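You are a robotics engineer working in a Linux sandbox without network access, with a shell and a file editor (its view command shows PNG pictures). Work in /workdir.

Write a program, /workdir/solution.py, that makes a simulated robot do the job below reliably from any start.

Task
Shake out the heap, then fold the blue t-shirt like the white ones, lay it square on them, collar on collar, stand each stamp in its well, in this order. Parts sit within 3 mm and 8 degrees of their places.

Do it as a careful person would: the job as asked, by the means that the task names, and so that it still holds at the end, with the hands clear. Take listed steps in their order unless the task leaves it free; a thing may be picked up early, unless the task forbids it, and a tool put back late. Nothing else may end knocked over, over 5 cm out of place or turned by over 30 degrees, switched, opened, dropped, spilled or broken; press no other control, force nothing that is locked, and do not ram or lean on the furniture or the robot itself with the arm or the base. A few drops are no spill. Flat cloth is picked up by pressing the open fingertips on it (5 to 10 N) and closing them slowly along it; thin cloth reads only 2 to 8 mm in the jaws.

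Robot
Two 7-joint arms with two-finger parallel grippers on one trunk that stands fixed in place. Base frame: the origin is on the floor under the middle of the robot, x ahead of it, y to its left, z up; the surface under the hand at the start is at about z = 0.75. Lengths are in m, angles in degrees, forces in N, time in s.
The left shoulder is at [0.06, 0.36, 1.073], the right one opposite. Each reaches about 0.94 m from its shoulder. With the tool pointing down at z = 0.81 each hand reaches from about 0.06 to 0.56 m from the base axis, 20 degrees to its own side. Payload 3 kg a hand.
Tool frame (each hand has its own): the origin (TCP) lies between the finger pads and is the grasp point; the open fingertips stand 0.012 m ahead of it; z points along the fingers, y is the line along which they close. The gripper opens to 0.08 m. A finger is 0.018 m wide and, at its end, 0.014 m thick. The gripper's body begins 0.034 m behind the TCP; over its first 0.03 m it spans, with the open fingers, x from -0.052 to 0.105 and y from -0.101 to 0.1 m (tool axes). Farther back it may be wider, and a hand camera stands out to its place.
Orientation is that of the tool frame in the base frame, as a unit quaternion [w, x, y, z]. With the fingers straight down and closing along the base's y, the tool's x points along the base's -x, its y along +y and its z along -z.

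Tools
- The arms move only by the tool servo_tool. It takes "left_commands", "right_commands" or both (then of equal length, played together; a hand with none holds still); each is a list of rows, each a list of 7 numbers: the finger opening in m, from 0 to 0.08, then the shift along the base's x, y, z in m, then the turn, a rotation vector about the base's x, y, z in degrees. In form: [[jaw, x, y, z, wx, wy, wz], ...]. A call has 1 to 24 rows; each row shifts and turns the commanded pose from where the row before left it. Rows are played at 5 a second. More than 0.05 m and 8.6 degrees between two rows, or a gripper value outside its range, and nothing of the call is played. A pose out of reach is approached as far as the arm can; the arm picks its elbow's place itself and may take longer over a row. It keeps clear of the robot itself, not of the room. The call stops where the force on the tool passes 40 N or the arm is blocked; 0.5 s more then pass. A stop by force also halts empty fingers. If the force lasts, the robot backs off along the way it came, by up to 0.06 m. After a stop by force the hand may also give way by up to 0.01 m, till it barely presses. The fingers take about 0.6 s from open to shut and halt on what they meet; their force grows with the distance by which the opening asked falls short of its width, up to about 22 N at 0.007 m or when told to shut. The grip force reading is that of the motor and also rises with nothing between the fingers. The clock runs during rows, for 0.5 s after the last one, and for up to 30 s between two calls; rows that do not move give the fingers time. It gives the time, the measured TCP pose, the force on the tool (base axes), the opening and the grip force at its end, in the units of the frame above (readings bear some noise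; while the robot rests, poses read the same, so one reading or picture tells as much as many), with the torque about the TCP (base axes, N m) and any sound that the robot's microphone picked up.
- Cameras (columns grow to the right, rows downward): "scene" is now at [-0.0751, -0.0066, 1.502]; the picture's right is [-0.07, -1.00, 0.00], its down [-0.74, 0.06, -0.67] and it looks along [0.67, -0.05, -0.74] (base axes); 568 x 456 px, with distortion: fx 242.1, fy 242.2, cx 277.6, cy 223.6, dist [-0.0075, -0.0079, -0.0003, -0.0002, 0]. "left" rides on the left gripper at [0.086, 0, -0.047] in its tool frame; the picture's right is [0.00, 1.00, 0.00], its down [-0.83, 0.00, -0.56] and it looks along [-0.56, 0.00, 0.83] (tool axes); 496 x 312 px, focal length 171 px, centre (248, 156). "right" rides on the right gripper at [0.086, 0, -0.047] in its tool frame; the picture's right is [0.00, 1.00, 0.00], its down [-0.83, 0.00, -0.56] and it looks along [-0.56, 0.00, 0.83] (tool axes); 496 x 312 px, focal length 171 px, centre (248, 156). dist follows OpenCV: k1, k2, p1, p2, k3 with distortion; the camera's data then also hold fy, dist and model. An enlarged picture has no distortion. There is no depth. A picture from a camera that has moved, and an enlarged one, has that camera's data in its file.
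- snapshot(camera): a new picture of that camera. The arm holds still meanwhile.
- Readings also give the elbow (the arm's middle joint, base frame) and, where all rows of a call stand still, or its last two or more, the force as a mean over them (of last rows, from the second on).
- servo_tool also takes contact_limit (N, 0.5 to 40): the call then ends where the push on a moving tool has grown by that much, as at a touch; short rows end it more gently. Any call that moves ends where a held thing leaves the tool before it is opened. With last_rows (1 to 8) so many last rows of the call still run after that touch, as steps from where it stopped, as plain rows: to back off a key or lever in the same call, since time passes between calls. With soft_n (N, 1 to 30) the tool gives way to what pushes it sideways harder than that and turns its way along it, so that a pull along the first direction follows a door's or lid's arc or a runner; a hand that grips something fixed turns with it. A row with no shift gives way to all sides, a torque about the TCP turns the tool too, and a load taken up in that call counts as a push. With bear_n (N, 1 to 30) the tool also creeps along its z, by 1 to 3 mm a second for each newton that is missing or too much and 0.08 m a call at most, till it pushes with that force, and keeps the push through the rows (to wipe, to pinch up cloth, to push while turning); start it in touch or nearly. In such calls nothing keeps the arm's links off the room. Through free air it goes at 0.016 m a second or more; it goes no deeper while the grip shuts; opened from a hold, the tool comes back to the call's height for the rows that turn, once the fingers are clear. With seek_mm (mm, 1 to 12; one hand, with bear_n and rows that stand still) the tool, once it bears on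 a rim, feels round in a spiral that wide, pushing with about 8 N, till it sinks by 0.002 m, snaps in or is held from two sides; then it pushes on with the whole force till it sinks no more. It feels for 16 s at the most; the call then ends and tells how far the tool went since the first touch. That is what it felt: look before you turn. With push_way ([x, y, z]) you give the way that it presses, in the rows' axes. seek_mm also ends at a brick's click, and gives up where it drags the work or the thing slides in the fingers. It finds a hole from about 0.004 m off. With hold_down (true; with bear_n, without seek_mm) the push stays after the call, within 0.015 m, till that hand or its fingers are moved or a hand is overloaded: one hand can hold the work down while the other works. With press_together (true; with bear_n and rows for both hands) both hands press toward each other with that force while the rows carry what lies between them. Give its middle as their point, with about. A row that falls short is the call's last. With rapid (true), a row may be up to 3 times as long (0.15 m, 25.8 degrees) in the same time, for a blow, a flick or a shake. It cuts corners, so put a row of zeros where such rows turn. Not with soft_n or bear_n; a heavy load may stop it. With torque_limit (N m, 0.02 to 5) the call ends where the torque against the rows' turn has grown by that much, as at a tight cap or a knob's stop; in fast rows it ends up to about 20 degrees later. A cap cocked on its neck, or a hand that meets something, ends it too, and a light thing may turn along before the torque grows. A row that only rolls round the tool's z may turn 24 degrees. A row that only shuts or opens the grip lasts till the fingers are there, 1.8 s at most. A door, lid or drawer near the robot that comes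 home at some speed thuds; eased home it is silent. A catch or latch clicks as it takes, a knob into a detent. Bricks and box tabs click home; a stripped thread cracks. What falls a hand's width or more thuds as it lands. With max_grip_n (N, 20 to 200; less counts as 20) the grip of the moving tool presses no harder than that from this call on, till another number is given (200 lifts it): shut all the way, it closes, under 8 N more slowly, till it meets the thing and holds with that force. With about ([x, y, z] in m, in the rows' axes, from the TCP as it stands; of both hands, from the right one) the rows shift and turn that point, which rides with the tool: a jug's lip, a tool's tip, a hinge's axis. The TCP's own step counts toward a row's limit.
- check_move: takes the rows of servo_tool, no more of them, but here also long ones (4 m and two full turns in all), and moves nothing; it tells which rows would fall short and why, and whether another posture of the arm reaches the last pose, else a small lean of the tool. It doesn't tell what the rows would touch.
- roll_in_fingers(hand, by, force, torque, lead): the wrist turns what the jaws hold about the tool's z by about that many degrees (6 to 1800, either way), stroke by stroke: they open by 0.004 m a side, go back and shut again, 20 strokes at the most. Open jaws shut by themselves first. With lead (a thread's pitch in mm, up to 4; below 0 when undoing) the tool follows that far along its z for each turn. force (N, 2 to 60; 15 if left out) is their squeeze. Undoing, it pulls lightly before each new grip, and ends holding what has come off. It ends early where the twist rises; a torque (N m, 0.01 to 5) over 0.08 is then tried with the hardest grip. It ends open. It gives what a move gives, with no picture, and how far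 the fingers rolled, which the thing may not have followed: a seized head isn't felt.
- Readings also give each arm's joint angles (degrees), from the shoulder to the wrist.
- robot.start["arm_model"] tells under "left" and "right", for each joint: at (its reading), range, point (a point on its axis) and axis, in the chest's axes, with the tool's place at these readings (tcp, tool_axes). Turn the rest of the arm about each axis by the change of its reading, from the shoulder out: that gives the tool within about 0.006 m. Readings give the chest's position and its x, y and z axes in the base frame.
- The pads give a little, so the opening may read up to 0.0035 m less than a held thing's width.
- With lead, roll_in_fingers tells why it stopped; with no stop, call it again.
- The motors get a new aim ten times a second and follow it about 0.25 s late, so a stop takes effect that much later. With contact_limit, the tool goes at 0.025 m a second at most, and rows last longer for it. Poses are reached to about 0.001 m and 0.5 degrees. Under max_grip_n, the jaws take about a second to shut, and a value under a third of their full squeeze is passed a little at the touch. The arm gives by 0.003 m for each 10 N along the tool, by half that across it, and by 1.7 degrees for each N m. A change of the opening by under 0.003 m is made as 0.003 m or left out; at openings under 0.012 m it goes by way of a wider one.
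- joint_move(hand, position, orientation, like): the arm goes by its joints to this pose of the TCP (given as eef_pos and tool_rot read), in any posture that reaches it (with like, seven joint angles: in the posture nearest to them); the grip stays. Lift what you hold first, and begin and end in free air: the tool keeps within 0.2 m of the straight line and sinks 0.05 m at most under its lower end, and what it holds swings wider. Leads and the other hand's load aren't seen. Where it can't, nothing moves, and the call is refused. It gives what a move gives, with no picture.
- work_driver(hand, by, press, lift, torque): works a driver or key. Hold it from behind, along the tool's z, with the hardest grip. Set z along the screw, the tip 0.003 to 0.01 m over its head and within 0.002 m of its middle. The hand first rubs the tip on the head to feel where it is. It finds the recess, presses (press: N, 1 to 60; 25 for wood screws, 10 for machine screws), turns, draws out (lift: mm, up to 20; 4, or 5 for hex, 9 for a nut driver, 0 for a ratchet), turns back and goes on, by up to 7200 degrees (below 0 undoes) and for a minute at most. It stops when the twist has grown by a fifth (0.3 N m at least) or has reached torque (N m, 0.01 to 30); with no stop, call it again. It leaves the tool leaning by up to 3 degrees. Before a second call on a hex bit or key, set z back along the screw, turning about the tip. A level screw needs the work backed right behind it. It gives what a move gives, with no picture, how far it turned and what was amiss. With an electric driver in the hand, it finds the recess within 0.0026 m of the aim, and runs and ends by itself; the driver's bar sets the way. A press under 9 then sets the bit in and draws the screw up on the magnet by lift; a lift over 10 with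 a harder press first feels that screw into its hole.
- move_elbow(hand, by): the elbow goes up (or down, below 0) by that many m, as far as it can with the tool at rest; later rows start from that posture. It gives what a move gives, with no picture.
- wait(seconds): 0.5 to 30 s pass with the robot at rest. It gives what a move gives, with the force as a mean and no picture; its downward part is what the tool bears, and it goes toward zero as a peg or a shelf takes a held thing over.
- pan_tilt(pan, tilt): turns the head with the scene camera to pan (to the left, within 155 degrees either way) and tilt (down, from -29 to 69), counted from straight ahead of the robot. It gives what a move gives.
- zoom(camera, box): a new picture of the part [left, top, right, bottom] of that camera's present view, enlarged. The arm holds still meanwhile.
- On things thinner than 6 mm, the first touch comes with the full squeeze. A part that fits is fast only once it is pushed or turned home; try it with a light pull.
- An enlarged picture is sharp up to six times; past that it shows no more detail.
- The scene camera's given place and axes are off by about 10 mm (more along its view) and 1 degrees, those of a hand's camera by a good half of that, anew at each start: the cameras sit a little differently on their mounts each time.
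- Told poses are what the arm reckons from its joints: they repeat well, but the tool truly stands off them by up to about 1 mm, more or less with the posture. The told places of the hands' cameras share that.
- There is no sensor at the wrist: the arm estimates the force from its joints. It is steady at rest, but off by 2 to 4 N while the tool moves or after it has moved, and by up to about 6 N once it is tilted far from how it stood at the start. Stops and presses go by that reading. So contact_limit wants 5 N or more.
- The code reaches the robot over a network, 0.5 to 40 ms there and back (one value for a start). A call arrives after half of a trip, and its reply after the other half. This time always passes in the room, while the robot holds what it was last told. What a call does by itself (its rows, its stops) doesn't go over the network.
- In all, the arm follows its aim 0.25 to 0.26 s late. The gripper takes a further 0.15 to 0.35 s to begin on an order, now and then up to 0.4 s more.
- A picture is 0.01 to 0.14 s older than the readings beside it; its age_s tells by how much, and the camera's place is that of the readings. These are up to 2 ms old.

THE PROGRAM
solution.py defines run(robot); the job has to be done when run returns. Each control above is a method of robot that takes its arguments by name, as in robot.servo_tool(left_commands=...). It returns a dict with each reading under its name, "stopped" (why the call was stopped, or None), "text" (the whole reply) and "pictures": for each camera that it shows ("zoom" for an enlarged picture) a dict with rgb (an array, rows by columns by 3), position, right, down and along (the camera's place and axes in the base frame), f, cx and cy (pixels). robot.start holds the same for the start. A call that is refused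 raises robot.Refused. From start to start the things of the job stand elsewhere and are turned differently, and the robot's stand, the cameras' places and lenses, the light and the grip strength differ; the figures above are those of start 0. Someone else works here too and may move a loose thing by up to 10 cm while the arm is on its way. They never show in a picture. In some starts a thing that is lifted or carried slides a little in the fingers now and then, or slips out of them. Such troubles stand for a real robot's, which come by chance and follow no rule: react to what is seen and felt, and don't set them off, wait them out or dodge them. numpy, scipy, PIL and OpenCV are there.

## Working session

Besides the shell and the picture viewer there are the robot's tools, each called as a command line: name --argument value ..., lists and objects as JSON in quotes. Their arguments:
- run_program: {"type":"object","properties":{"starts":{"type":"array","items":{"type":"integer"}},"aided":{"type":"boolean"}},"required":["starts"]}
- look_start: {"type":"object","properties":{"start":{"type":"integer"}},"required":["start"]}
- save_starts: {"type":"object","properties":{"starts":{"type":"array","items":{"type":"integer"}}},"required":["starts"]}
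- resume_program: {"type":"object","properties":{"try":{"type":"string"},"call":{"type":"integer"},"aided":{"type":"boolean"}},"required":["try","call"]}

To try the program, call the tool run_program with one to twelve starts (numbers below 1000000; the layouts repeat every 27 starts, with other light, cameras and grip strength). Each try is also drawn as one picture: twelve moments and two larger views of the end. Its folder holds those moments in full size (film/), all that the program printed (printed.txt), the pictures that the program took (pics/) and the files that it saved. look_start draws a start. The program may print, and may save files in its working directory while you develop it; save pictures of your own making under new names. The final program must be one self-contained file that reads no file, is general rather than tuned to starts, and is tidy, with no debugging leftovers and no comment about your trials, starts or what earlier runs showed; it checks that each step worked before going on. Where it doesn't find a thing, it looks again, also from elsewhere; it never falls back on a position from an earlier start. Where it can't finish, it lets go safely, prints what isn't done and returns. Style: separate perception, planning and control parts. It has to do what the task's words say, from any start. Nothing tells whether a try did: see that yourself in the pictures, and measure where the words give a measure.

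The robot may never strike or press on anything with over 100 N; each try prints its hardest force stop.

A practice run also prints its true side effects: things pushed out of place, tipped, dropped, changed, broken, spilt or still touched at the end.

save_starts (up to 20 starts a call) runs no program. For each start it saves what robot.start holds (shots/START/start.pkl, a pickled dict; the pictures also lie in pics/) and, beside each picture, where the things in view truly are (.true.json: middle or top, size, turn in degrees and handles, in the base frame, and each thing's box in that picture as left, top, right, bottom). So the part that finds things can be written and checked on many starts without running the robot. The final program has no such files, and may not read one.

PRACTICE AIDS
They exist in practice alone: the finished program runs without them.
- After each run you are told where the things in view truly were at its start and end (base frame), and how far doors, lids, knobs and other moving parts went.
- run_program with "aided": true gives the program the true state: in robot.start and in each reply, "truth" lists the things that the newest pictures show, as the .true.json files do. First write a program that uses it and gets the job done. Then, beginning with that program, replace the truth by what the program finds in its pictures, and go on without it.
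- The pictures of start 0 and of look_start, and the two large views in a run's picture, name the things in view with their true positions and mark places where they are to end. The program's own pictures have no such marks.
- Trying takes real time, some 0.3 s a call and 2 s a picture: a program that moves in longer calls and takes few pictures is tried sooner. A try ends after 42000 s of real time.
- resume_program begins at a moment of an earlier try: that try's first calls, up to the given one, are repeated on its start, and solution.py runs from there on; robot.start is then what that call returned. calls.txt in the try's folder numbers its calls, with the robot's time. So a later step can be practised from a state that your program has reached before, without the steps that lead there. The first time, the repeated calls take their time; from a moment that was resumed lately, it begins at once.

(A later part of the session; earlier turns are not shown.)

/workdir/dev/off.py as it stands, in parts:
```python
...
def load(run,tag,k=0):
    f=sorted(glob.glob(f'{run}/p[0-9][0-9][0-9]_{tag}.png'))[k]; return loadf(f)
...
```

View /workdir/v/a.png

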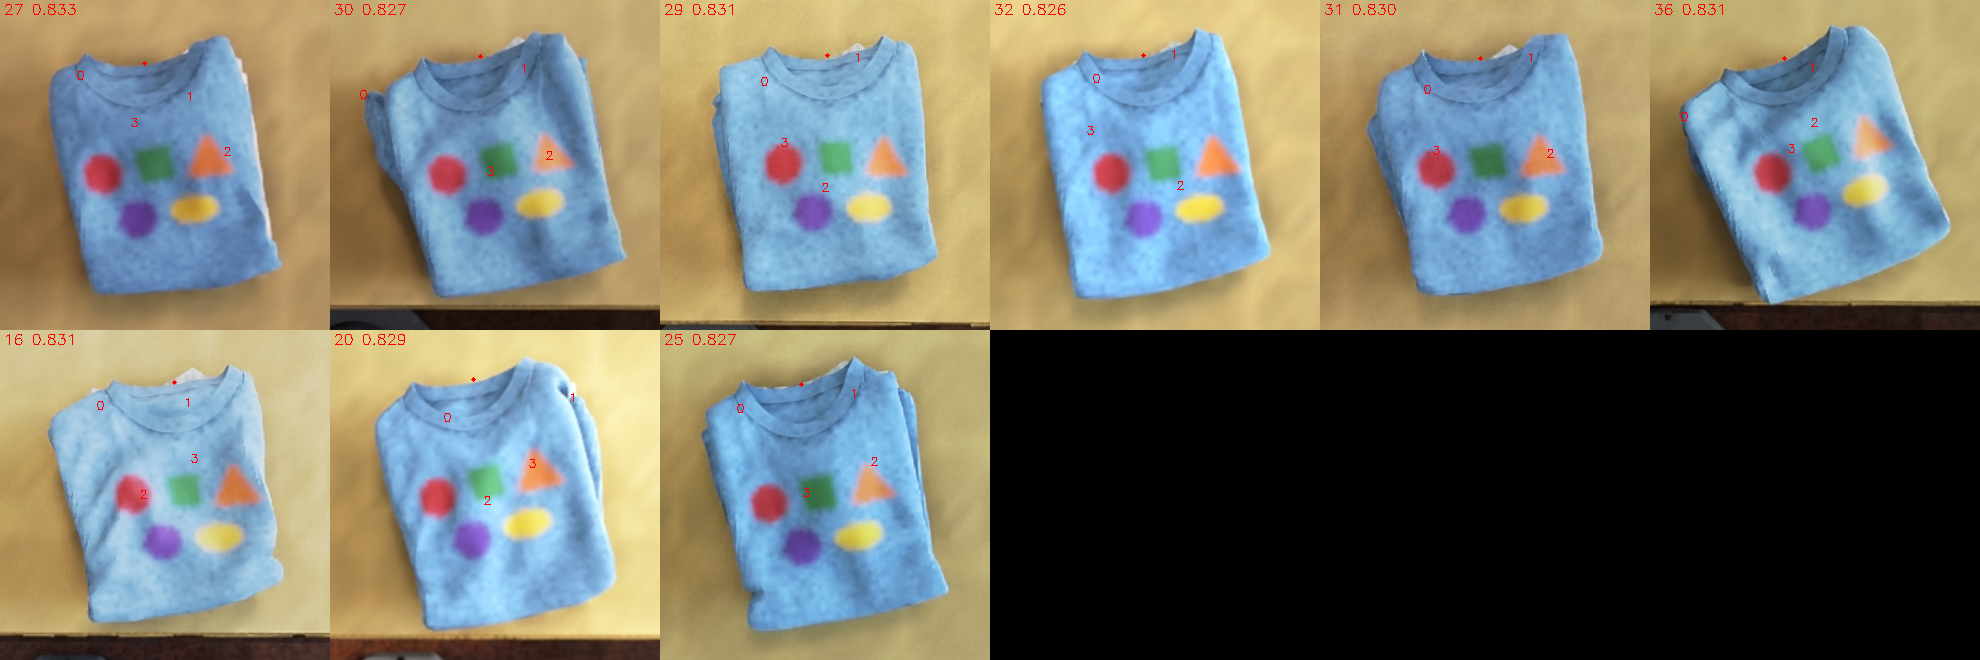

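```bash
cd /workdir; grep -n "" runs/025_start14/calls.txt | awk -F: '$1>0' | grep -E "32[0-9]\.[0-9] s|33[0-7]\.[0-9] s" | cut -c1-200 | head -30; head -3 runs/025_start14/calls.txt | cut -c1-300; cat dev/k1.py; cat dev/b5.py; cat dev/devhead.py; python - <<'E'
import pickle
p=pickle.load(open('/workdir/shots/0/start.pkl','rb'))
print(p['arm_model']['left'])
E
```

```text
258:258 320.8 s servo_tool
259:259 322.3 s servo_tool
260:260 326.1 s servo_tool
261:261 326.1 s check_move
262:262 328.8 s servo_tool
263:263 328.9 s zoom
264:264 331.1 s check_move
265:265 335.9 s servo_tool
266:266 337.1 s servo_tool
267:267 337.8 s servo_tool
1 0.0 s snapshot
2 0.0 s snapshot
3 0.1 s snapshot
exec(open('dev/off.py').read()); sys.path.insert(0,'dev'); from layouts import layout; import time
class Trouble(Exception): pass
share_out=lambda g,*a:plan_grips(g,permutations(HANDS,len(g)),*a)
ALL={}
for s in map(int,sys.argv[1:] or range(27)):
    b,h,p,sh=layout(s); o=np.array(b['centre'][:2])-[0.576,0.126]
    if not p: p=layout(2)[2]
    edge=0.372+o[0]; board=np.array([0.421,0.031])+o; pile=Body(at_height(p['centre'],PILE_TOP),turn(wrap(p['yaw']+90)*UP)); holder=Body(at_height(h['centre'],HOLDER_TOP),np.eye(3))
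    obs=np.vstack([holder_balls(holder),balls_at(pile_outline(pile)-0.015*UP,0.015),stamp_balls([Body(at_height(board+[x,.152],.759),np.eye(3)) for x in (.02,.08)])])
    pl=folding_place(edge,board,pile); T=outline_points(np.c_[SHIRT,np.zeros(13)],0.002)[0]; now={k:parking_pose(k,Pose([0,0,0],0)) for k in HANDS}; C=[]; T[:,1]=T[:,1].clip(-.198,.198)
    LOG=lambda *a:C.append('%.1f'%a[1]+'('+' '.join(k+str(v[0])+'/'+str(v[1][0])+'r'*bool(v[2]) for k,v in a[2].items())+')')
    G=[]
    for side in (1,-1):
        G.append(share_out(side_grips(pl.world(T),pl,side,edge,board,obs),now,obs)[1]); pl=Body(pl.world([0,.012*side,0]),turn(-2.5*side*UP)@pl.R)
    C.append('%d,%d'%tuple(1000*(list(G[-1].values())[0][0].p[:2]-board)))
    T[:,1]=T[:,1].clip(-0.087,0.087); G.append(share_out(hem_grips(pl.world(T),pl),now,obs)[1])
    T[:,0]=np.maximum(T[:,0],0.218); out=pl.world(T); pk=Body(pl.world([0.218,0,0]),pl.R)
    new=pile
    for _ in range(2):
        n=plan_push(new,1,14,lambda q:stacking_cost(q,out,edge))[1]
        if stacking_cost(n,out,edge)<stacking_cost(new,out,edge)-.6: new=n
    a,b=stacking_plan(out,pk,.217,new); plan={k:a[k]+b[k] for k in HANDS}; B={k:[arm_balls(k,q) for q in plan[k]] for k in HANDS}; ALL[s]=[{k:[vars(q) for q in g[k]] for k in g} for g in G+[plan]]
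    print('%2d'%s,'e%.2f b%5.2f over %6.3f dy %.2f'%(edge,board[1],edge-pl.p[0]+0.425,board[1]-pl.p[1]),*C,'c%.1f'%stacking_cost(new,out,edge),'spare %.3f gap %.3f'%(min(x[1] for x in B['left']),min(ball_gap(x[0],y[0]) for x,y in zip(*B.values()))),np.argmin([ball_gap(x[0],y[0]) for x,y in zip(*B.values())]))
pickle.dump(ALL,open('dev/plans%d.pkl'%min(ALL),'wb'))
PLANS={0: [{'left': [[0.4447, -0.2885, 0.7654, -17.0, 28.0, 0.0], [0.445, -0.2796, 0.7906, -17.0, 22.0, 0.0], [0.4458, -0.2552, 0.8125, -17.0, 22.0, 0.0], [0.447, -0.2218, 0.8252, -17.0, 22.0, 0.0], [0.4482, -0.1885, 0.825, -17.0, 22.0, 0.0], [0.449, -0.164, 0.8118, -17.0, 16.0, 0.0], [0.4493, -0.1551, 0.7897, -17.0, 16.0, 0.0], [0.4511, -0.1051, 0.7827, -17.0, 16.0, 0.0]], 'right': [[0.7749, -0.269, 0.763, -2.0, 0.0, 0.0], [0.7751, -0.2636, 0.7796, -2.0, 0.0, 0.0], [0.7756, -0.2487, 0.795, -2.0, 0.0, 0.0], [0.7763, -0.2284, 0.8053, -2.0, 0.0, 0.0], [0.7771, -0.208, 0.8075, -2.0, 0.0, 0.0], [0.7776, -0.1932, 0.8012, -2.0, 0.0, 0.0], [0.7778, -0.1877, 0.788, -2.0, 0.0, 0.0], [0.779, -0.1527, 0.781, -2.0, 0.0, 0.0]]}, {'left': [[0.4652, 0.0683, 0.7741, -19.5, 22.0, 0.0], [0.4645, 0.0594, 0.7987, -19.5, 22.0, 0.0], [0.4626, 0.035, 0.8189, -19.5, 22.0, 0.0], [0.4599, 0.0017, 0.8292, -19.5, 22.0, 0.0], [0.4573, -0.0315, 0.8269, -19.5, 22.0, 0.0], [0.4554, -0.0559, 0.8126, -19.5, 22.0, 0.0], [0.4547, -0.0648, 0.7901, -19.5, 22.0, 0.0], [0.4508, -0.1147, 0.7831, -19.5, 22.0, 0.0]], 'right': [[0.7911, 0.0115, 0.7647, -4.5, 16.0, 0.0], [0.7907, 0.0061, 0.7813, -4.5, 16.0, 0.0], [0.7895, -0.0088, 0.796, -4.5, 8.0, 0.0], [0.7879, -0.0291, 0.8063, -4.5, 8.0, 0.0], [0.7863, -0.0493, 0.8085, -4.5, 8.0, 0.0], [0.7852, -0.0642, 0.8022, -4.5, 8.0, 0.0], [0.7847, -0.0696, 0.789, -4.5, 8.0, 0.0], [0.782, -0.1045, 0.781, -4.5, 0.0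, 0.0]]}, {'left': [[0.7919, -0.0545, 0.7684, -47.0, 28.0, 0.0], [0.7919, -0.0545, 0.7894, -47.0, 28.0, 0.0], [0.767, -0.0542, 0.8552, -47.0, 28.0, 0.0], [0.6989, -0.0533, 0.9047, -47.0, 28.0, 0.0], [0.6059, -0.052, 0.9246, -47.0, 28.0, 0.0], [0.5129, -0.0508, 0.9097, -47.0, 28.0, 0.0], [0.4448, -0.0499, 0.8638, -47.0, 28.0, 0.0], [0.4199, -0.0495, 0.7994, -47.0, 28.0, 0.0], [0.4199, -0.0495, 0.8294, -47.0, 28.0, 0.0]], 'right': [[0.7871, -0.1924, 0.767, -92.0, -8.0, 0.0], [0.7871, -0.1924, 0.788, -92.0, -8.0, 0.0], [0.7622, -0.1921, 0.8538, -92.0, -8.0, 0.0], [0.6941, -0.1912, 0.9033, -92.0, -8.0, 0.0], [0.6011, -0.1899, 0.9233, -92.0, -8.0, 0.0], [0.5081, -0.1887, 0.9083, -92.0, -8.0, 0.0], [0.44, -0.1878, 0.8625, -92.0, -8.0, 0.0], [0.4151, -0.1874, 0.798, -92.0, -8.0, 0.0], [0.4151, -0.1874, 0.828, -92.0, -8.0, 0.0]]}, {'left': [[0.5738, -0.0559, 0.769, 88.0, -14.0, 0.0], [0.5698, -0.0558, 0.8, 88.0, -16.9, 0.0], [0.5498, -0.0551, 0.865, 88.0, -24.0, 0.0], [0.4948, -0.0531, 0.955, 88.0, -24.0, 0.0], [0.4898, -0.053, 1.035, 88.0, -24.0, 0.0], [0.6732, -0.279, 1.0394, 97.0, -24.0, -26.0], [0.6625, -0.2803, 0.9938, 97.0, -24.0, -26.0], [0.6, -0.288, 0.9504, 97.0, -24.0, -26.0], [0.5246, -0.2973, 0.8853, 97.0, -24.0, -28.0], [0.4686, -0.3041, 0.8289, 97.0, -21.0, -32.0]], 'right': [[0.5696, -0.1758, 0.769, -92.0, -10.0, -0.0], [0.5656, -0.1757, 0.8, -92.0, -14.0, -0.0], [0.5456, -0.175, 0.865, -92.0, -24.0, -0.0], [0.4906, -0.1731, 0.955, -92.0, -24.0, -0.0], [0.4856, -0.1729, 1.035, -92.0, -24.0, -0.0], [0.6883, -0.4021, 1.0394, -83.0, -24.0, 26.0], [0.6776, -0.4034, 0.9938, -83.0, -24.0, 26.0], [0.6151, -0.4111, 0.9504, -83.0, -24.0, 26.0], [0.5397, -0.4203, 0.8853, -83.0, -24.0, 25.7], [0.4837, -0.4272, 0.8289, -83.0, -19.8, 20.6]]}], 2: [{'left': [[0.4597, -0.2885, 0.7654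, -32.0, 28.0, 0.0], [0.46, -0.2796, 0.7908, -32.0, 28.0, 0.0], [0.4608, -0.2552, 0.8128, -32.0, 28.0, 0.0], [0.462, -0.2218, 0.8254, -32.0, 28.0, 0.0], [0.4632, -0.1885, 0.8253, -32.0, 28.0, 0.0], [0.464, -0.164, 0.8122, -32.0, 22.0, 0.0], [0.4643, -0.1551, 0.7901, -32.0, 22.0, 0.0], [0.4661, -0.1051, 0.7831, -32.0, 22.0, 0.0]], 'right': [[0.7899, -0.269, 0.764, -2.0, 8.0, 0.0], [0.7901, -0.2636, 0.7806, -2.0, 8.0, 0.0], [0.7906, -0.2487, 0.796, -2.0, 8.0, 0.0], [0.7913, -0.2284, 0.8063, -2.0, 8.0, 0.0], [0.7921, -0.208, 0.8085, -2.0, 8.0, 0.0], [0.7926, -0.1932, 0.8022, -2.0, 8.0, 0.0], [0.7928, -0.1877, 0.789, -2.0, 8.0, 0.0], [0.794, -0.1527, 0.782, -2.0, 8.0, 0.0]]}, {'left': [[0.4802, 0.0683, 0.7737, -49.5, 16.0, 0.0], [0.4795, 0.0594, 0.7983, -49.5, 16.0, 0.0], [0.4776, 0.035, 0.8189, -49.5, 22.0, 0.0], [0.4749, 0.0017, 0.8292, -49.5, 22.0, 0.0], [0.4723, -0.0315, 0.8271, -49.5, 28.0, 0.0], [0.4704, -0.0559, 0.8128, -49.5, 28.0, 0.0], [0.4697, -0.0648, 0.7904, -49.5, 28.0, 0.0], [0.4658, -0.1147, 0.7834, -49.5, 28.0, 0.0]], 'right': [[0.8061, 0.0115, 0.7651, -4.5, 22.0, 0.0], [0.8057, 0.0061, 0.7817, -4.5, 22.0, 0.0], [0.8045, -0.0088, 0.7968, -4.5, 16.0, 0.0], [0.8029, -0.0291, 0.807, -4.5, 16.0, 0.0], [0.8013, -0.0493, 0.8085, -4.5, 8.0, 0.0], [0.8002, -0.0642, 0.8022, -4.5, 8.0, 0.0], [0.7997, -0.0696, 0.789, -4.5, 8.0, 0.0], [0.797, -0.1045, 0.782, -4.5, 8.0, 0.0]]}, {'left': [[0.8069, -0.0545, 0.7684, -32.0, 28.0, 0.0], [0.8069, -0.0545, 0.7894, -32.0, 28.0, 0.0], [0.782, -0.0542, 0.8552, -32.0, 28.0, 0.0], [0.7139, -0.0533, 0.9047, -32.0, 28.0, 0.0], [0.6209, -0.052, 0.9246, -32.0, 28.0, 0.0], [0.5279, -0.0508, 0.9097, -32.0, 28.0, 0.0], [0.4598, -0.0499, 0.8638, -32.0, 28.0, 0.0], [0.4349, -0.0495, 0.7994, -32.0, 28.0, 0.0], [0.4349, -0.0495, 0.8294, -32.0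, 28.0, 0.0]], 'right': [[0.8021, -0.1924, 0.767, -77.0, -8.0, 0.0], [0.8021, -0.1924, 0.788, -77.0, -8.0, 0.0], [0.7772, -0.1921, 0.8538, -77.0, -8.0, 0.0], [0.7091, -0.1912, 0.9033, -77.0, -8.0, 0.0], [0.6161, -0.1899, 0.9233, -77.0, -8.0, 0.0], [0.5231, -0.1887, 0.9083, -77.0, -8.0, 0.0], [0.455, -0.1878, 0.8625, -77.0, -8.0, 0.0], [0.4301, -0.1874, 0.798, -77.0, -8.0, 0.0], [0.4301, -0.1874, 0.828, -77.0, -8.0, 0.0]]}, {'left': [[0.5888, -0.0559, 0.769, 88.0, -14.0, 0.0], [0.5848, -0.0558, 0.8, 88.0, -16.9, 0.0], [0.5648, -0.0551, 0.865, 88.0, -24.0, 0.0], [0.5098, -0.0531, 0.955, 88.0, -24.0, 0.0], [0.5048, -0.053, 1.035, 88.0, -24.0, 0.0], [0.6668, -0.2826, 1.0394, 94.2, -24.0, -26.0], [0.6559, -0.2834, 0.9938, 94.2, -24.0, -26.0], [0.5932, -0.288, 0.9504, 94.2, -24.0, -26.0], [0.5174, -0.2935, 0.8853, 94.2, -24.0, -28.0], [0.4612, -0.2976, 0.8289, 94.2, -21.0, -32.0]], 'right': [[0.5846, -0.1758, 0.769, -92.0, -10.0, -0.0], [0.5806, -0.1757, 0.8, -92.0, -14.0, -0.0], [0.5606, -0.175, 0.865, -92.0, -24.0, -0.0], [0.5056, -0.1731, 0.955, -92.0, -24.0, -0.0], [0.5006, -0.1729, 1.035, -92.0, -24.0, -0.0], [0.6758, -0.4063, 1.0394, -85.8, -24.0, 26.0], [0.665, -0.4071, 0.9938, -85.8, -24.0, 26.0], [0.6022, -0.4117, 0.9504, -85.8, -24.0, 26.0], [0.5265, -0.4172, 0.8853, -85.8, -24.0, 23.8], [0.4702, -0.4213, 0.8289, -85.8, -19.8, 18.4]]}], 4: [{'left': [[0.457, -0.2483, 0.7654, -28.0, 28.0, 0.0], [0.4567, -0.2393, 0.7908, -28.0, 28.0, 0.0], [0.4559, -0.2149, 0.8128, -28.0, 28.0, 0.0], [0.4547, -0.1816, 0.8254, -28.0, 28.0, 0.0], [0.4535, -0.1482, 0.8253, -28.0, 28.0, 0.0], [0.4527, -0.1238, 0.8122, -28.0, 22.0, 0.0], [0.4524, -0.1148, 0.7901, -28.0, 22.0, 0.0], [0.4506, -0.0649, 0.7831, -28.0, 22.0, 0.0]], 'right': [[0.7851, -0.2058, 0.764, 2.0, 8.0, 0.0], [0.7849, -0.2003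, 0.7806, 2.0, 8.0, 0.0], [0.7844, -0.1854, 0.796, 2.0, 8.0, 0.0], [0.7837, -0.1651, 0.8063, 2.0, 8.0, 0.0], [0.783, -0.1448, 0.8085, 2.0, 8.0, 0.0], [0.7825, -0.1299, 0.8022, 2.0, 8.0, 0.0], [0.7823, -0.1245, 0.789, 2.0, 8.0, 0.0], [0.7811, -0.0895, 0.782, 2.0, 8.0, 0.0]]}, {'right': [[0.4526, 0.1091, 0.7654, 14.5, 28.0, 0.0], [0.4525, 0.1002, 0.7906, 14.5, 22.0, 0.0], [0.4523, 0.0757, 0.8125, 14.5, 22.0, 0.0], [0.452, 0.0423, 0.8254, 14.5, 28.0, 0.0], [0.4517, 0.009, 0.8253, 14.5, 28.0, 0.0], [0.4515, -0.0155, 0.8122, 14.5, 22.0, 0.0], [0.4514, -0.0244, 0.7901, 14.5, 22.0, 0.0], [0.451, -0.0744, 0.7831, 14.5, 22.0, 0.0]], 'left': [[0.7817, 0.0752, 0.763, -0.5, 0.0, 0.0], [0.7816, 0.0697, 0.7796, -0.5, 0.0, 0.0], [0.7815, 0.0549, 0.795, -0.5, 0.0, 0.0], [0.7813, 0.0345, 0.8063, -0.5, 8.0, 0.0], [0.7812, 0.0142, 0.8085, -0.5, 8.0, 0.0], [0.781, -0.0007, 0.8022, -0.5, 8.0, 0.0], [0.781, -0.0061, 0.789, -0.5, 8.0, 0.0], [0.7807, -0.0411, 0.7827, -0.5, 16.0, 0.0]]}, {'left': [[0.7871, 0.0094, 0.7684, -43.0, 28.0, 0.0], [0.7871, 0.0094, 0.7894, -43.0, 28.0, 0.0], [0.7622, 0.008, 0.8552, -43.0, 28.0, 0.0], [0.6943, 0.0042, 0.9047, -43.0, 28.0, 0.0], [0.6014, -0.0011, 0.9246, -43.0, 28.0, 0.0], [0.5085, -0.0063, 0.9097, -43.0, 28.0, 0.0], [0.4405, -0.0102, 0.8638, -43.0, 28.0, 0.0], [0.4156, -0.0116, 0.7994, -43.0, 28.0, 0.0], [0.4156, -0.0116, 0.8294, -43.0, 28.0, 0.0]], 'right': [[0.7919, -0.1285, 0.767, -88.0, -8.0, 0.0], [0.7919, -0.1285, 0.788, -88.0, -8.0, 0.0], [0.7671, -0.1299, 0.8538, -88.0, -8.0, 0.0], [0.6991, -0.1338, 0.9033, -88.0, -8.0, 0.0], [0.6062, -0.139, 0.9233, -88.0, -8.0, 0.0], [0.5133, -0.1442, 0.9083, -88.0, -8.0, 0.0], [0.4453, -0.1481, 0.8625, -88.0, -8.0, 0.0], [0.4204, -0.1495, 0.798, -88.0, -8.0, 0.0], [0.4204, -0.1495, 0.828, -88.0, -8.0, 0.0]]},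 {'left': [[0.5696, -0.0072, 0.769, 92.0, -14.0, 0.0], [0.5656, -0.0073, 0.8, 92.0, -16.9, 0.0], [0.5456, -0.008, 0.865, 92.0, -24.0, 0.0], [0.4906, -0.01, 0.955, 92.0, -24.0, 0.0], [0.4856, -0.0101, 1.035, 92.0, -24.0, 0.0], [0.6745, -0.2775, 1.0394, 96.0, -24.0, -26.0], [0.6637, -0.2787, 0.9938, 96.0, -24.0, -26.0], [0.6011, -0.2852, 0.9504, 96.0, -24.0, -26.0], [0.5256, -0.2932, 0.8853, 96.0, -24.0, -28.0], [0.4695, -0.299, 0.8289, 96.0, -21.0, -32.0]], 'right': [[0.5738, -0.1271, 0.769, -88.0, -10.0, -0.0], [0.5698, -0.1273, 0.8, -88.0, -14.0, -0.0], [0.5498, -0.128, 0.865, -88.0, -24.0, -0.0], [0.4948, -0.1299, 0.955, -88.0, -24.0, -0.0], [0.4898, -0.1301, 1.035, -88.0, -24.0, -0.0], [0.6875, -0.4009, 1.0394, -84.0, -24.0, 26.0], [0.6767, -0.402, 0.9938, -84.0, -24.0, 26.0], [0.6141, -0.4086, 0.9504, -84.0, -24.0, 26.0], [0.5385, -0.4165, 0.8853, -84.0, -24.0, 25.5], [0.4824, -0.4224, 0.8289, -84.0, -19.8, 20.3]]}], 5: [{'left': [[0.4747, -0.1885, 0.7654, -17.0, 28.0, 0.0], [0.475, -0.1796, 0.7908, -17.0, 28.0, 0.0], [0.4758, -0.1552, 0.8128, -17.0, 28.0, 0.0], [0.477, -0.1218, 0.8254, -17.0, 28.0, 0.0], [0.4782, -0.0885, 0.8253, -17.0, 28.0, 0.0], [0.479, -0.064, 0.8124, -17.0, 28.0, 0.0], [0.4793, -0.0551, 0.7901, -17.0, 22.0, 0.0], [0.4811, -0.0051, 0.7831, -17.0, 22.0, 0.0]], 'right': [[0.8049, -0.169, 0.764, -2.0, 8.0, 0.0], [0.8051, -0.1636, 0.7806, -2.0, 8.0, 0.0], [0.8056, -0.1487, 0.796, -2.0, 8.0, 0.0], [0.8063, -0.1284, 0.8063, -2.0, 8.0, 0.0], [0.8071, -0.108, 0.8085, -2.0, 8.0, 0.0], [0.8076, -0.0932, 0.8022, -2.0, 8.0, 0.0], [0.8078, -0.0877, 0.789, -2.0, 8.0, 0.0], [0.809, -0.0527, 0.782, -2.0, 8.0, 0.0]]}, {'right': [[0.4952, 0.1683, 0.7744, 40.5, 28.0, 0.0], [0.4945, 0.1594, 0.799, 40.5, 34.0, 0.0], [0.4926, 0.135, 0.8192, 40.5, 34.0, 0.0], [0.4899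, 0.1017, 0.8295, 40.5, 34.0, 0.0], [0.4873, 0.0685, 0.8272, 40.5, 34.0, 0.0], [0.4854, 0.0441, 0.8129, 40.5, 34.0, 0.0], [0.4847, 0.0352, 0.7904, 40.5, 34.0, 0.0], [0.4808, -0.0147, 0.7834, 40.5, 28.0, 0.0]], 'left': [[0.8211, 0.1115, 0.764, -4.5, 8.0, 0.0], [0.8207, 0.1061, 0.7806, -4.5, 8.0, 0.0], [0.8195, 0.0912, 0.796, -4.5, 8.0, 0.0], [0.8179, 0.0709, 0.8063, -4.5, 8.0, 0.0], [0.8163, 0.0507, 0.8093, -4.5, 16.0, 0.0], [0.8152, 0.0358, 0.803, -4.5, 16.0, 0.0], [0.8147, 0.0304, 0.7897, -4.5, 16.0, 0.0], [0.812, -0.0045, 0.7831, -4.5, 22.0, 0.0]]}, {'left': [[0.8219, 0.0455, 0.7684, -47.0, 28.0, 0.0], [0.8219, 0.0455, 0.7894, -47.0, 28.0, 0.0], [0.797, 0.0458, 0.8552, -47.0, 28.0, 0.0], [0.7289, 0.0467, 0.9047, -47.0, 28.0, 0.0], [0.6359, 0.048, 0.9246, -47.0, 28.0, 0.0], [0.5429, 0.0492, 0.9097, -47.0, 28.0, 0.0], [0.4748, 0.0501, 0.8638, -47.0, 28.0, 0.0], [0.4499, 0.0505, 0.7994, -47.0, 28.0, 0.0], [0.4499, 0.0505, 0.8294, -47.0, 28.0, 0.0]], 'right': [[0.8171, -0.0924, 0.7677, -107.0, -15.0, 0.0], [0.8171, -0.0924, 0.7887, -107.0, -15.0, 0.0], [0.7922, -0.0921, 0.8545, -107.0, -15.0, 0.0], [0.7241, -0.0912, 0.904, -107.0, -15.0, 0.0], [0.6311, -0.0899, 0.9239, -107.0, -15.0, 0.0], [0.5381, -0.0887, 0.909, -107.0, -15.0, 0.0], [0.47, -0.0878, 0.8631, -107.0, -15.0, 0.0], [0.4451, -0.0874, 0.7987, -107.0, -15.0, 0.0], [0.4451, -0.0874, 0.8287, -107.0, -15.0, 0.0]]}, {'left': [[0.6038, 0.0441, 0.769, 88.0, -14.0, 0.0], [0.5998, 0.0442, 0.8, 88.0, -16.9, 0.0], [0.5798, 0.0449, 0.865, 88.0, -24.0, 0.0], [0.5248, 0.0469, 0.955, 88.0, -24.0, 0.0], [0.5198, 0.047, 1.035, 88.0, -24.0, 0.0], [0.7645, -0.1737, 1.0394, 95.2, -24.0, -26.0], [0.7537, -0.1747, 0.9938, 95.2, -24.0, -26.0], [0.691, -0.1804, 0.9504, 95.2, -24.0, -26.0], [0.6154, -0.1873, 0.8853, 95.2, -24.0, -28.0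], [0.5592, -0.1925, 0.8289, 95.2, -21.0, -32.0]], 'right': [[0.5996, -0.0758, 0.769, -92.0, -10.0, -0.0], [0.5956, -0.0757, 0.8, -92.0, -14.0, -0.0], [0.5756, -0.075, 0.865, -92.0, -24.0, -0.0], [0.5206, -0.0731, 0.955, -92.0, -24.0, -0.0], [0.5156, -0.< truncated 14095 characters >, 16.0, 0.0], [0.4158, -0.0147, 0.7827, 10.5, 16.0, 0.0]], 'left': [[0.7561, 0.1115, 0.763, -4.5, 0.0, 0.0], [0.7557, 0.1061, 0.7796, -4.5, 0.0, 0.0], [0.7545, 0.0912, 0.795, -4.5, 0.0, 0.0], [0.7529, 0.0709, 0.8053, -4.5, 0.0, 0.0], [0.7513, 0.0507, 0.8075, -4.5, 0.0, 0.0], [0.7502, 0.0358, 0.8012, -4.5, 0.0, 0.0], [0.7497, 0.0304, 0.788, -4.5, 0.0, 0.0], [0.747, -0.0045, 0.781, -4.5, 0.0, 0.0]]}, {'left': [[0.7569, 0.0455, 0.7684, -32.0, 28.0, 0.0], [0.7569, 0.0455, 0.7894, -32.0, 28.0, 0.0], [0.732, 0.0458, 0.8552, -32.0, 28.0, 0.0], [0.6639, 0.0467, 0.9047, -32.0, 28.0, 0.0], [0.5709, 0.048, 0.9246, -32.0, 28.0, 0.0], [0.4779, 0.0492, 0.9097, -32.0, 28.0, 0.0], [0.4098, 0.0501, 0.8638, -32.0, 28.0, 0.0], [0.3849, 0.0505, 0.7994, -32.0, 28.0, 0.0], [0.3849, 0.0505, 0.8294, -32.0, 28.0, 0.0]], 'right': [[0.7521, -0.0924, 0.767, -77.0, -8.0, 0.0], [0.7521, -0.0924, 0.788, -77.0, -8.0, 0.0], [0.7272, -0.0921, 0.8538, -77.0, -8.0, 0.0], [0.6591, -0.0912, 0.9033, -77.0, -8.0, 0.0], [0.5661, -0.0899, 0.9233, -77.0, -8.0, 0.0], [0.4731, -0.0887, 0.9083, -77.0, -8.0, 0.0], [0.405, -0.0878, 0.8625, -77.0, -8.0, 0.0], [0.3801, -0.0874, 0.798, -77.0, -8.0, 0.0], [0.3801, -0.0874, 0.828, -77.0, -8.0, 0.0]]}, {'left': [[0.5388, 0.0441, 0.769, 88.0, -14.0, 0.0], [0.5348, 0.0442, 0.8, 88.0, -16.9, 0.0], [0.5148, 0.0449, 0.865, 88.0, -24.0, 0.0], [0.4598, 0.0469, 0.955, 88.0, -24.0, 0.0], [0.4548, 0.047, 1.035, 88.0, -24.0, 0.0], [0.6937, -0.2561, 1.0394, 93.8, -24.0, -26.0], [0.6828, -0.2568, 0.9938, 93.8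, -24.0, -26.0], [0.62, -0.261, 0.9504, 93.8, -24.0, -26.0], [0.5443, -0.266, 0.8853, 93.8, -24.0, -28.0], [0.488, -0.2697, 0.8289, 93.8, -21.0, -32.0]], 'right': [[0.5346, -0.0758, 0.769, -92.0, -10.0, -0.0], [0.5306, -0.0757, 0.8, -92.0, -14.0, -0.0], [0.5106, -0.075, 0.865, -92.0, -24.0, -0.0], [0.4556, -0.0731, 0.955, -92.0, -24.0, -0.0], [0.4506, -0.0729, 1.035, -92.0, -24.0, -0.0], [0.7018, -0.3798, 1.0394, -86.2, -24.0, 26.0], [0.691, -0.3805, 0.9938, -86.2, -24.0, 26.0], [0.6282, -0.3847, 0.9504, -86.2, -24.0, 26.0], [0.5524, -0.3897, 0.8853, -86.2, -24.0, 27.1], [0.4961, -0.3934, 0.8289, -86.2, -19.8, 22.0]]}], 16: [{'left': [[0.497, -0.2483, 0.7654, -43.0, 28.0, 0.0], [0.4967, -0.2393, 0.7908, -43.0, 28.0, 0.0], [0.4959, -0.2149, 0.8128, -43.0, 28.0, 0.0], [0.4947, -0.1816, 0.8255, -43.0, 34.0, 0.0], [0.4935, -0.1482, 0.8253, -43.0, 34.0, 0.0], [0.4927, -0.1238, 0.8124, -43.0, 28.0, 0.0], [0.4924, -0.1148, 0.7904, -43.0, 28.0, 0.0], [0.4906, -0.0649, 0.7834, -43.0, 28.0, 0.0]], 'right': [[0.8251, -0.2058, 0.764, 2.0, 8.0, 0.0], [0.8249, -0.2003, 0.7806, 2.0, 8.0, 0.0], [0.8244, -0.1854, 0.796, 2.0, 8.0, 0.0], [0.8237, -0.1651, 0.8063, 2.0, 8.0, 0.0], [0.823, -0.1448, 0.8085, 2.0, 8.0, 0.0], [0.8225, -0.1299, 0.8022, 2.0, 8.0, 0.0], [0.8223, -0.1245, 0.789, 2.0, 8.0, 0.0], [0.8211, -0.0895, 0.782, 2.0, 8.0, 0.0]]}, {'right': [[0.4926, 0.1091, 0.7654, 14.5, 28.0, 0.0], [0.4925, 0.1002, 0.7909, 14.5, 34.0, 0.0], [0.4923, 0.0757, 0.8128, 14.5, 34.0, 0.0], [0.492, 0.0423, 0.8254, 14.5, 28.0, 0.0], [0.4917, 0.009, 0.825, 14.5, 22.0, 0.0], [0.4915, -0.0155, 0.8122, 14.5, 22.0, 0.0], [0.4914, -0.0244, 0.7901, 14.5, 22.0, 0.0], [0.491, -0.0744, 0.7831, 14.5, 22.0, 0.0]], 'left': [[0.8217, 0.0752, 0.7647, -15.5, 16.0, 0.0], [0.8216, 0.0697, 0.7813, -15.5, 16.0, 0.0], [0.8215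, 0.0549, 0.7968, -15.5, 16.0, 0.0], [0.8213, 0.0345, 0.807, -15.5, 16.0, 0.0], [0.8212, 0.0142, 0.8093, -15.5, 16.0, -15.0], [0.821, -0.0007, 0.803, -15.5, 16.0, -15.0], [0.821, -0.0061, 0.7901, -15.5, 22.0, -15.0], [0.8207, -0.0411, 0.7834, -15.5, 28.0, -15.0]]}, {'left': [[0.8271, 0.0094, 0.7684, -43.0, 28.0, 0.0], [0.8271, 0.0094, 0.7894, -43.0, 28.0, 0.0], [0.8022, 0.008, 0.8552, -43.0, 28.0, 0.0], [0.7343, 0.0042, 0.9047, -43.0, 28.0, 0.0], [0.6414, -0.0011, 0.9246, -43.0, 28.0, 0.0], [0.5485, -0.0063, 0.9097, -43.0, 28.0, 0.0], [0.4805, -0.0102, 0.8638, -43.0, 28.0, 0.0], [0.4556, -0.0116, 0.7994, -43.0, 28.0, 0.0], [0.4556, -0.0116, 0.8294, -43.0, 28.0, 0.0]], 'right': [[0.8319, -0.1285, 0.7677, -103.0, -15.0, 0.0], [0.8319, -0.1285, 0.7887, -103.0, -15.0, 0.0], [0.8071, -0.1299, 0.8545, -103.0, -15.0, 0.0], [0.7391, -0.1338, 0.904, -103.0, -15.0, 0.0], [0.6462, -0.139, 0.9239, -103.0, -15.0, 0.0], [0.5533, -0.1442, 0.909, -103.0, -15.0, 0.0], [0.4853, -0.1481, 0.8631, -103.0, -15.0, 0.0], [0.4604, -0.1495, 0.7987, -103.0, -15.0, 0.0], [0.4604, -0.1495, 0.8287, -103.0, -15.0, 0.0]]}, {'left': [[0.6096, -0.0072, 0.769, 92.0, -14.0, 0.0], [0.6056, -0.0073, 0.8, 92.0, -16.9, 0.0], [0.5856, -0.008, 0.865, 92.0, -24.0, 0.0], [0.5306, -0.01, 0.955, 92.0, -24.0, 0.0], [0.5256, -0.0101, 1.035, 92.0, -24.0, 0.0], [0.7256, -0.2192, 1.0394, 98.5, -24.0, -26.0], [0.7149, -0.2208, 0.9938, 98.5, -24.0, -26.0], [0.6527, -0.2301, 0.9504, 98.5, -24.0, -26.0], [0.5776, -0.2413, 0.8853, 98.5, -24.0, -28.0], [0.5218, -0.2497, 0.8289, 98.5, -21.0, -32.0]], 'right': [[0.6138, -0.1271, 0.769, -88.0, -10.0, -0.0], [0.6098, -0.1273, 0.8, -88.0, -14.0, -0.0], [0.5898, -0.128, 0.865, -88.0, -24.0, -0.0], [0.5348, -0.1299, 0.955, -88.0, -24.0, -0.0], [0.5298, -0.1301, 1.035, -88.0, -24.0, -0.0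], [0.744, -0.3418, 1.0394, -81.5, -24.0, 26.0], [0.7333, -0.3434, 0.9938, -81.5, -24.0, 26.0], [0.6711, -0.3527, 0.9504, -81.5, -24.0, 26.0], [0.5959, -0.364, 0.8853, -81.5, -24.0, 28.0], [0.5401, -0.3723, 0.8289, -81.5, -19.8, 28.8]]}], 20: [{'left': [[0.4859, -0.1887, 0.7654, -32.0, 28.0, 0.0], [0.4862, -0.1798, 0.7908, -32.0, 28.0, 0.0], [0.4871, -0.1554, 0.8126, -32.0, 22.0, 0.0], [0.4882, -0.122, 0.8252, -32.0, 22.0, 0.0], [0.4894, -0.0886, 0.8253, -32.0, 28.0, 0.0], [0.4903, -0.0641, 0.8125, -32.0, 28.0, 0.0], [0.4906, -0.0552, 0.7904, -32.0, 28.0, 0.0], [0.4923, -0.0052, 0.7834, -32.0, 28.0, 0.0]], 'right': [[0.8099, -0.169, 0.763, -2.0, 0.0, 0.0], [0.8101, -0.1636, 0.7796, -2.0, 0.0, 0.0], [0.8106, -0.1487, 0.795, -2.0, 0.0, 0.0], [0.8113, -0.1284, 0.8053, -2.0, 0.0, 0.0], [0.8121, -0.108, 0.8085, -2.0, 8.0, 0.0], [0.8126, -0.0932, 0.8022, -2.0, 8.0, 0.0], [0.8128, -0.0877, 0.789, -2.0, 8.0, 0.0], [0.814, -0.0527, 0.7827, -2.0, 16.0, 0.0]]}, {'right': [[0.5304, 0.1659, 0.7744, 25.5, 34.0, 0.0], [0.5297, 0.1569, 0.7991, 25.5, 34.0, 0.0], [0.5277, 0.1324, 0.8193, 25.5, 40.0, 0.0], [0.5251, 0.099, 0.8296, 25.5, 40.0, 0.0], [0.5225, 0.0655, 0.8274, 25.5, 34.0, 0.0], [0.5206, 0.041, 0.8129, 25.5, 28.0, 0.0], [0.5198, 0.0321, 0.7904, 25.5, 28.0, 0.0], [0.5159, -0.0178, 0.7831, 25.5, 22.0, 0.0]], 'left': [[0.8261, 0.1115, 0.764, -4.5, 8.0, 0.0], [0.8257, 0.1061, 0.7806, -4.5, 8.0, 0.0], [0.8245, 0.0912, 0.796, -4.5, 8.0, 0.0], [0.8229, 0.0709, 0.8063, -4.5, 8.0, 0.0], [0.8213, 0.0507, 0.8085, -4.5, 8.0, -15.0], [0.8202, 0.0358, 0.8022, -4.5, 8.0, -15.0], [0.8197, 0.0304, 0.7897, -4.5, 16.0, -15.0], [0.817, -0.0045, 0.7827, -4.5, 16.0, -15.0]]}, {'left': [[0.8269, 0.0455, 0.7684, -47.0, 28.0, 0.0], [0.8269, 0.0455, 0.7894, -47.0, 28.0, 0.0], [0.802, 0.0458, 0.8552, -47.0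, 28.0, 0.0], [0.7339, 0.0467, 0.9047, -47.0, 28.0, 0.0], [0.6409, 0.048, 0.9246, -47.0, 28.0, 0.0], [0.5479, 0.0492, 0.9097, -47.0, 28.0, 0.0], [0.4798, 0.0501, 0.8638, -47.0, 28.0, 0.0], [0.4549, 0.0505, 0.7994, -47.0, 28.0, 0.0], [0.4549, 0.0505, 0.8294, -47.0, 28.0, 0.0]], 'right': [[0.8221, -0.0924, 0.7677, -107.0, -15.0, 0.0], [0.8221, -0.0924, 0.7887, -107.0, -15.0, 0.0], [0.7972, -0.0921, 0.8545, -107.0, -15.0, 0.0], [0.7291, -0.0912, 0.904, -107.0, -15.0, 0.0], [0.6361, -0.0899, 0.9239, -107.0, -15.0, 0.0], [0.5431, -0.0887, 0.909, -107.0, -15.0, 0.0], [0.475, -0.0878, 0.8631, -107.0, -15.0, 0.0], [0.4501, -0.0874, 0.7987, -107.0, -15.0, 0.0], [0.4501, -0.0874, 0.8287, -107.0, -15.0, 0.0]]}, {'left': [[0.6088, 0.0441, 0.769, 88.0, -14.0, 0.0], [0.6048, 0.0442, 0.8, 88.0, -16.9, 0.0], [0.5848, 0.0449, 0.865, 88.0, -24.0, 0.0], [0.5298, 0.0469, 0.955, 88.0, -24.0, 0.0], [0.5248, 0.047, 1.035, 88.0, -24.0, 0.0], [0.7313, -0.2135, 1.0394, 98.0, -24.0, -26.0], [0.7205, -0.215, 0.9938, 98.0, -24.0, -26.0], [0.6582, -0.2237, 0.9504, 98.0, -24.0, -26.0], [0.583, -0.2342, 0.8853, 98.0, -24.0, -28.0], [0.5271, -0.2421, 0.8289, 98.0, -21.0, -32.0]], 'right': [[0.6046, -0.0758, 0.769, -92.0, -10.0, -0.0], [0.6006, -0.0757, 0.8, -92.0, -14.0, -0.0], [0.5806, -0.075, 0.865, -92.0, -24.0, -0.0], [0.5256, -0.0731, 0.955, -92.0, -24.0, -0.0], [0.5206, -0.0729, 1.035, -92.0, -24.0, -0.0], [0.7484, -0.3363, 1.0394, -82.0, -24.0, 26.0], [0.7377, -0.3378, 0.9938, -82.0, -24.0, 26.0], [0.6754, -0.3465, 0.9504, -82.0, -24.0, 26.0], [0.6001, -0.357, 0.8853, -82.0, -24.0, 28.0], [0.5443, -0.3649, 0.8289, -82.0, -19.8, 29.5]]}], 25: [{'left': [[0.4097, -0.3385, 0.7654, -2.0, 28.0, 0.0], [0.41, -0.3296, 0.7906, -2.0, 22.0, 0.0], [0.4108, -0.3052, 0.8125, -2.0, 22.0, 0.0], [0.412, -0.2718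, 0.8252, -2.0, 22.0, 0.0], [0.4132, -0.2385, 0.825, -2.0, 22.0, 0.0], [0.414, -0.214, 0.8118, -2.0, 16.0, 0.0], [0.4143, -0.2051, 0.7897, -2.0, 16.0, 0.0], [0.4161, -0.1551, 0.7827, -2.0, 16.0, 0.0]], 'right': [[0.7399, -0.319, 0.763, -2.0, 0.0, 0.0], [0.7401, -0.3136, 0.7796, -2.0, 0.0, 0.0], [0.7406, -0.2987, 0.795, -2.0, 0.0, 0.0], [0.7413, -0.2784, 0.8053, -2.0, 0.0, 0.0], [0.7421, -0.258, 0.8075, -2.0, 0.0, 0.0], [0.7426, -0.2432, 0.8012, -2.0, 0.0, 0.0], [0.7428, -0.2377, 0.788, -2.0, 0.0, 0.0], [0.744, -0.2027, 0.781, -2.0, 0.0, 0.0]]}, {'left': [[0.4302, 0.0183, 0.7737, -19.5, 16.0, 0.0], [0.4295, 0.0094, 0.7983, -19.5, 16.0, 0.0], [0.4276, -0.015, 0.8185, -19.5, 16.0, 0.0], [0.4249, -0.0483, 0.8288, -19.5, 16.0, 0.0], [0.4223, -0.0815, 0.8265, -19.5, 16.0, 0.0], [0.4204, -0.1059, 0.8122, -19.5, 16.0, 0.0], [0.4197, -0.1148, 0.7897, -19.5, 16.0, 0.0], [0.4158, -0.1647, 0.7827, -19.5, 16.0, 0.0]], 'right': [[0.7561, -0.0385, 0.763, -4.5, 0.0, 0.0], [0.7557, -0.0439, 0.7796, -4.5, 0.0, 0.0], [0.7545, -0.0588, 0.795, -4.5, 0.0, 0.0], [0.7529, -0.0791, 0.8053, -4.5, 0.0, 0.0], [0.7513, -0.0993, 0.8075, -4.5, 0.0, 0.0], [0.7502, -0.1142, 0.8012, -4.5, 0.0, 0.0], [0.7497, -0.1196, 0.788, -4.5, 0.0, 0.0], [0.747, -0.1545, 0.781, -4.5, 0.0, 0.0]]}, {'left': [[0.7569, -0.1045, 0.7684, -47.0, 28.0, 0.0], [0.7569, -0.1045, 0.7894, -47.0, 28.0, 0.0], [0.732, -0.1042, 0.8552, -47.0, 28.0, 0.0], [0.6639, -0.1033, 0.9047, -47.0, 28.0, 0.0], [0.5709, -0.102, 0.9246, -47.0, 28.0, 0.0], [0.4779, -0.1008, 0.9097, -47.0, 28.0, 0.0], [0.4098, -0.0999, 0.8638, -47.0, 28.0, 0.0], [0.3849, -0.0995, 0.7994, -47.0, 28.0, 0.0], [0.3849, -0.0995, 0.8294, -47.0, 28.0, 0.0]], 'right': [[0.7521, -0.2424, 0.767, -92.0, -8.0, 0.0], [0.7521, -0.2424, 0.788, -92.0, -8.0, 0.0], [0.7272, -0.2421, 0.8538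, -92.0, -8.0, 0.0], [0.6591, -0.2412, 0.9033, -92.0, -8.0, 0.0], [0.5661, -0.2399, 0.9233, -92.0, -8.0, 0.0], [0.4731, -0.2387, 0.9083, -92.0, -8.0, 0.0], [0.405, -0.2378, 0.8625, -92.0, -8.0, 0.0], [0.3801, -0.2374, 0.798, -92.0, -8.0, 0.0], [0.3801, -0.2374, 0.828, -92.0, -8.0, 0.0]]}, {'left': [[0.5388, -0.1059, 0.769, 88.0, -14.0, 0.0], [0.5348, -0.1058, 0.8, 88.0, -16.9, 0.0], [0.5148, -0.1051, 0.865, 88.0, -24.0, 0.0], [0.4598, -0.1031, 0.955, 88.0, -24.0, 0.0], [0.4548, -0.103, 1.035, 88.0, -24.0, 0.0], [0.6146, -0.323, 1.0394, 93.5, -24.0, -26.0], [0.6038, -0.3236, 0.9938, 93.5, -24.0, -26.0], [0.541, -0.3274, 0.9504, 93.5, -24.0, -26.0], [0.4652, -0.332, 0.8853, 93.5, -24.0, -28.0], [0.4089, -0.3354, 0.8289, 93.5, -21.0, -32.0]], 'right': [[0.5346, -0.2258, 0.769, -92.0, -10.0, -0.0], [0.5306, -0.2257, 0.8, -92.0, -14.0, -0.0], [0.5106, -0.225, 0.865, -92.0, -24.0, -0.0], [0.4556, -0.2231, 0.955, -92.0, -24.0, -0.0], [0.4506, -0.2229, 1.035, -92.0, -24.0, -0.0], [0.6221, -0.4467, 1.0394, -86.5, -24.0, 26.0], [0.6113, -0.4474, 0.9938, -86.5, -24.0, 26.0], [0.5485, -0.4512, 0.9504, -86.5, -24.0, 25.6], [0.4727, -0.4558, 0.8853, -86.5, -24.0, 17.3], [0.4163, -0.4592, 0.8289, -86.5, -19.8, 11.2]]}]}
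def run(robot):
    arms=Arms(robot); part=int(abs(robot.start['left_eef_pos'][0]-0.6162)>0.0005)
    for s in list(PLANS)[part::2]:
      for n,g in enumerate(PLANS[s]):
        try:
            arms.park('left'); arms.travel(right=Pose([.55,-.15,1.15],0,24)); arms.unwind('right')
            plan={k:[Pose(q[:3],*q[3:],0.035) for q in v] for k,v in g.items()}
            arms.travel(**{h:q[0].but(z=TABLE+.12) for h,q in plan.items()})
            legs=[dict(zip(plan,p)) for p in zip(*plan.values())]
            ok=arms.can(*legs)
            done=arms.attempt(*[{h:p.but(z=max(p.p[2],TABLE+.12)) for h,p in l.items()} for l in legs])
            LOG(s,n,ok,done,round(arms.miss({h:arms.pose[h] for h in HANDS}),4),*[np.round(arms.state[h+'_joint angles']).astype(int) for h in HANDS])
        except Exception: LOG(s,n,traceback.format_exc()[-200:])
import time,pickle,sys,traceback
T0=time.time(); KEPT=[0]; TRUTH={}; CLOCK=[0]
def LOG(*a):
    with open('log.txt','a') as f: print(f'{CLOCK[0]:.0f}/{time.time()-T0:.0f}',*a,file=f)
def TEXT(s): return ' '.join(l for l in s.get('text','').split('\n') if not l.startswith(('left_','right_','time','chest','head','stopped')))[:260]
def STATE(A):
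    L=A.state; return ' | '.join(f"{h[0]} {np.round(L[h+'_eef_pos'],3).tolist()} w={L[h+'_width']} F={L[h+'_wrist_force']} q={np.round(L[h+'_joint angles']).astype(int).tolist()}" for h in HANDS)
def KEEP(eyes,cam,pic):
    f=sys._getframe(2)
    while f.f_code.co_name in('look','see','<listcomp>','<lambda>','overviews','top_view'): f=f.f_back
    KEPT[0]+=1; st=eyes.arms.state; n=f'p{KEPT[0]:03d}_{f.f_code.co_name}'; CLOCK[0]=st['time_s']
    for t in st.get('truth') or []:
        if t['name']!='folded white t-shirt' or t['centre'][2]>0.77: TRUTH[t['name']]=t
    cv2.imwrite(n+'.png',pic['rgb'][...,::-1])
    pickle.dump(dict(cam=cam,mount=eyes.mounts[cam],pic={k:v for k,v in pic.items() if k!='rgb'},state={k:v for k,v in st.items() if k not in('pictures','text','truth','arm_model')},truth=dict(TRUTH)),open(n+'.pkl','wb'))
NAME={'red':'round stamp','green':'square stamp','orange':'triangular stamp','purple':'hexagonal stamp','yellow':'oval stamp'}
def TRUE(A,c,b):
    t=TRUTH.get(NAME[c]); return f'p{KEPT[0]} '+(f"true err {((b.world([0,0,.0255])-t['centre'])*1000).round(1)} tilt {t['tilt']}" if t else '')
def NEAR(p):
    t=TRUTH.get('blue t-shirt')
    if not t: return ''
    d=np.linalg.norm(np.array(t['own_corners'])[:,:2]-p[:2],axis=1); return f'corner {d.argmin()} at {d.min()*1000:.0f}'
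{'at': [8.86, 4.27, 4.8, 113.2, -0.32, 62.62, 13.75], 'range': [[-164.0, 164.0], [-99.0, 99.0], [-164.0, 164.0], [6.0, 174.0], [-164.0, 164.0], [-33.0, 179.0], [-209.0, 119.0]], 'point': [[0.06, 0.36, 0.0], [0.06, 0.36, 0.0], [0.0832, 0.3564, 0.3151], [0.1632, 0.3369, 0.309], [0.5311, 0.2469, 0.2052], [0.5311, 0.2469, 0.2052], [0.6164, 0.2258, 0.0981]], 'axis': [[0.0, 0.0, -1.0], [0.1541, 0.9881, 0.0], [-0.0735, 0.0115, -0.9972], [0.236, 0.9717, -0.0062], [-0.8617, 0.2122, 0.4609], [0.2385, 0.9711, -0.0013], [0.0015, 0.0009, 1.0]], 'slides': [False, False, False, False, False, False, False], 'tcp': [0.6163, 0.2257, -0.0019], 'tool_axes': [[-1.0, 0.0008, 0.0015], [0.0008, 1.0, -0.0009], [-0.0015, -0.0009, -1.0]]}
```

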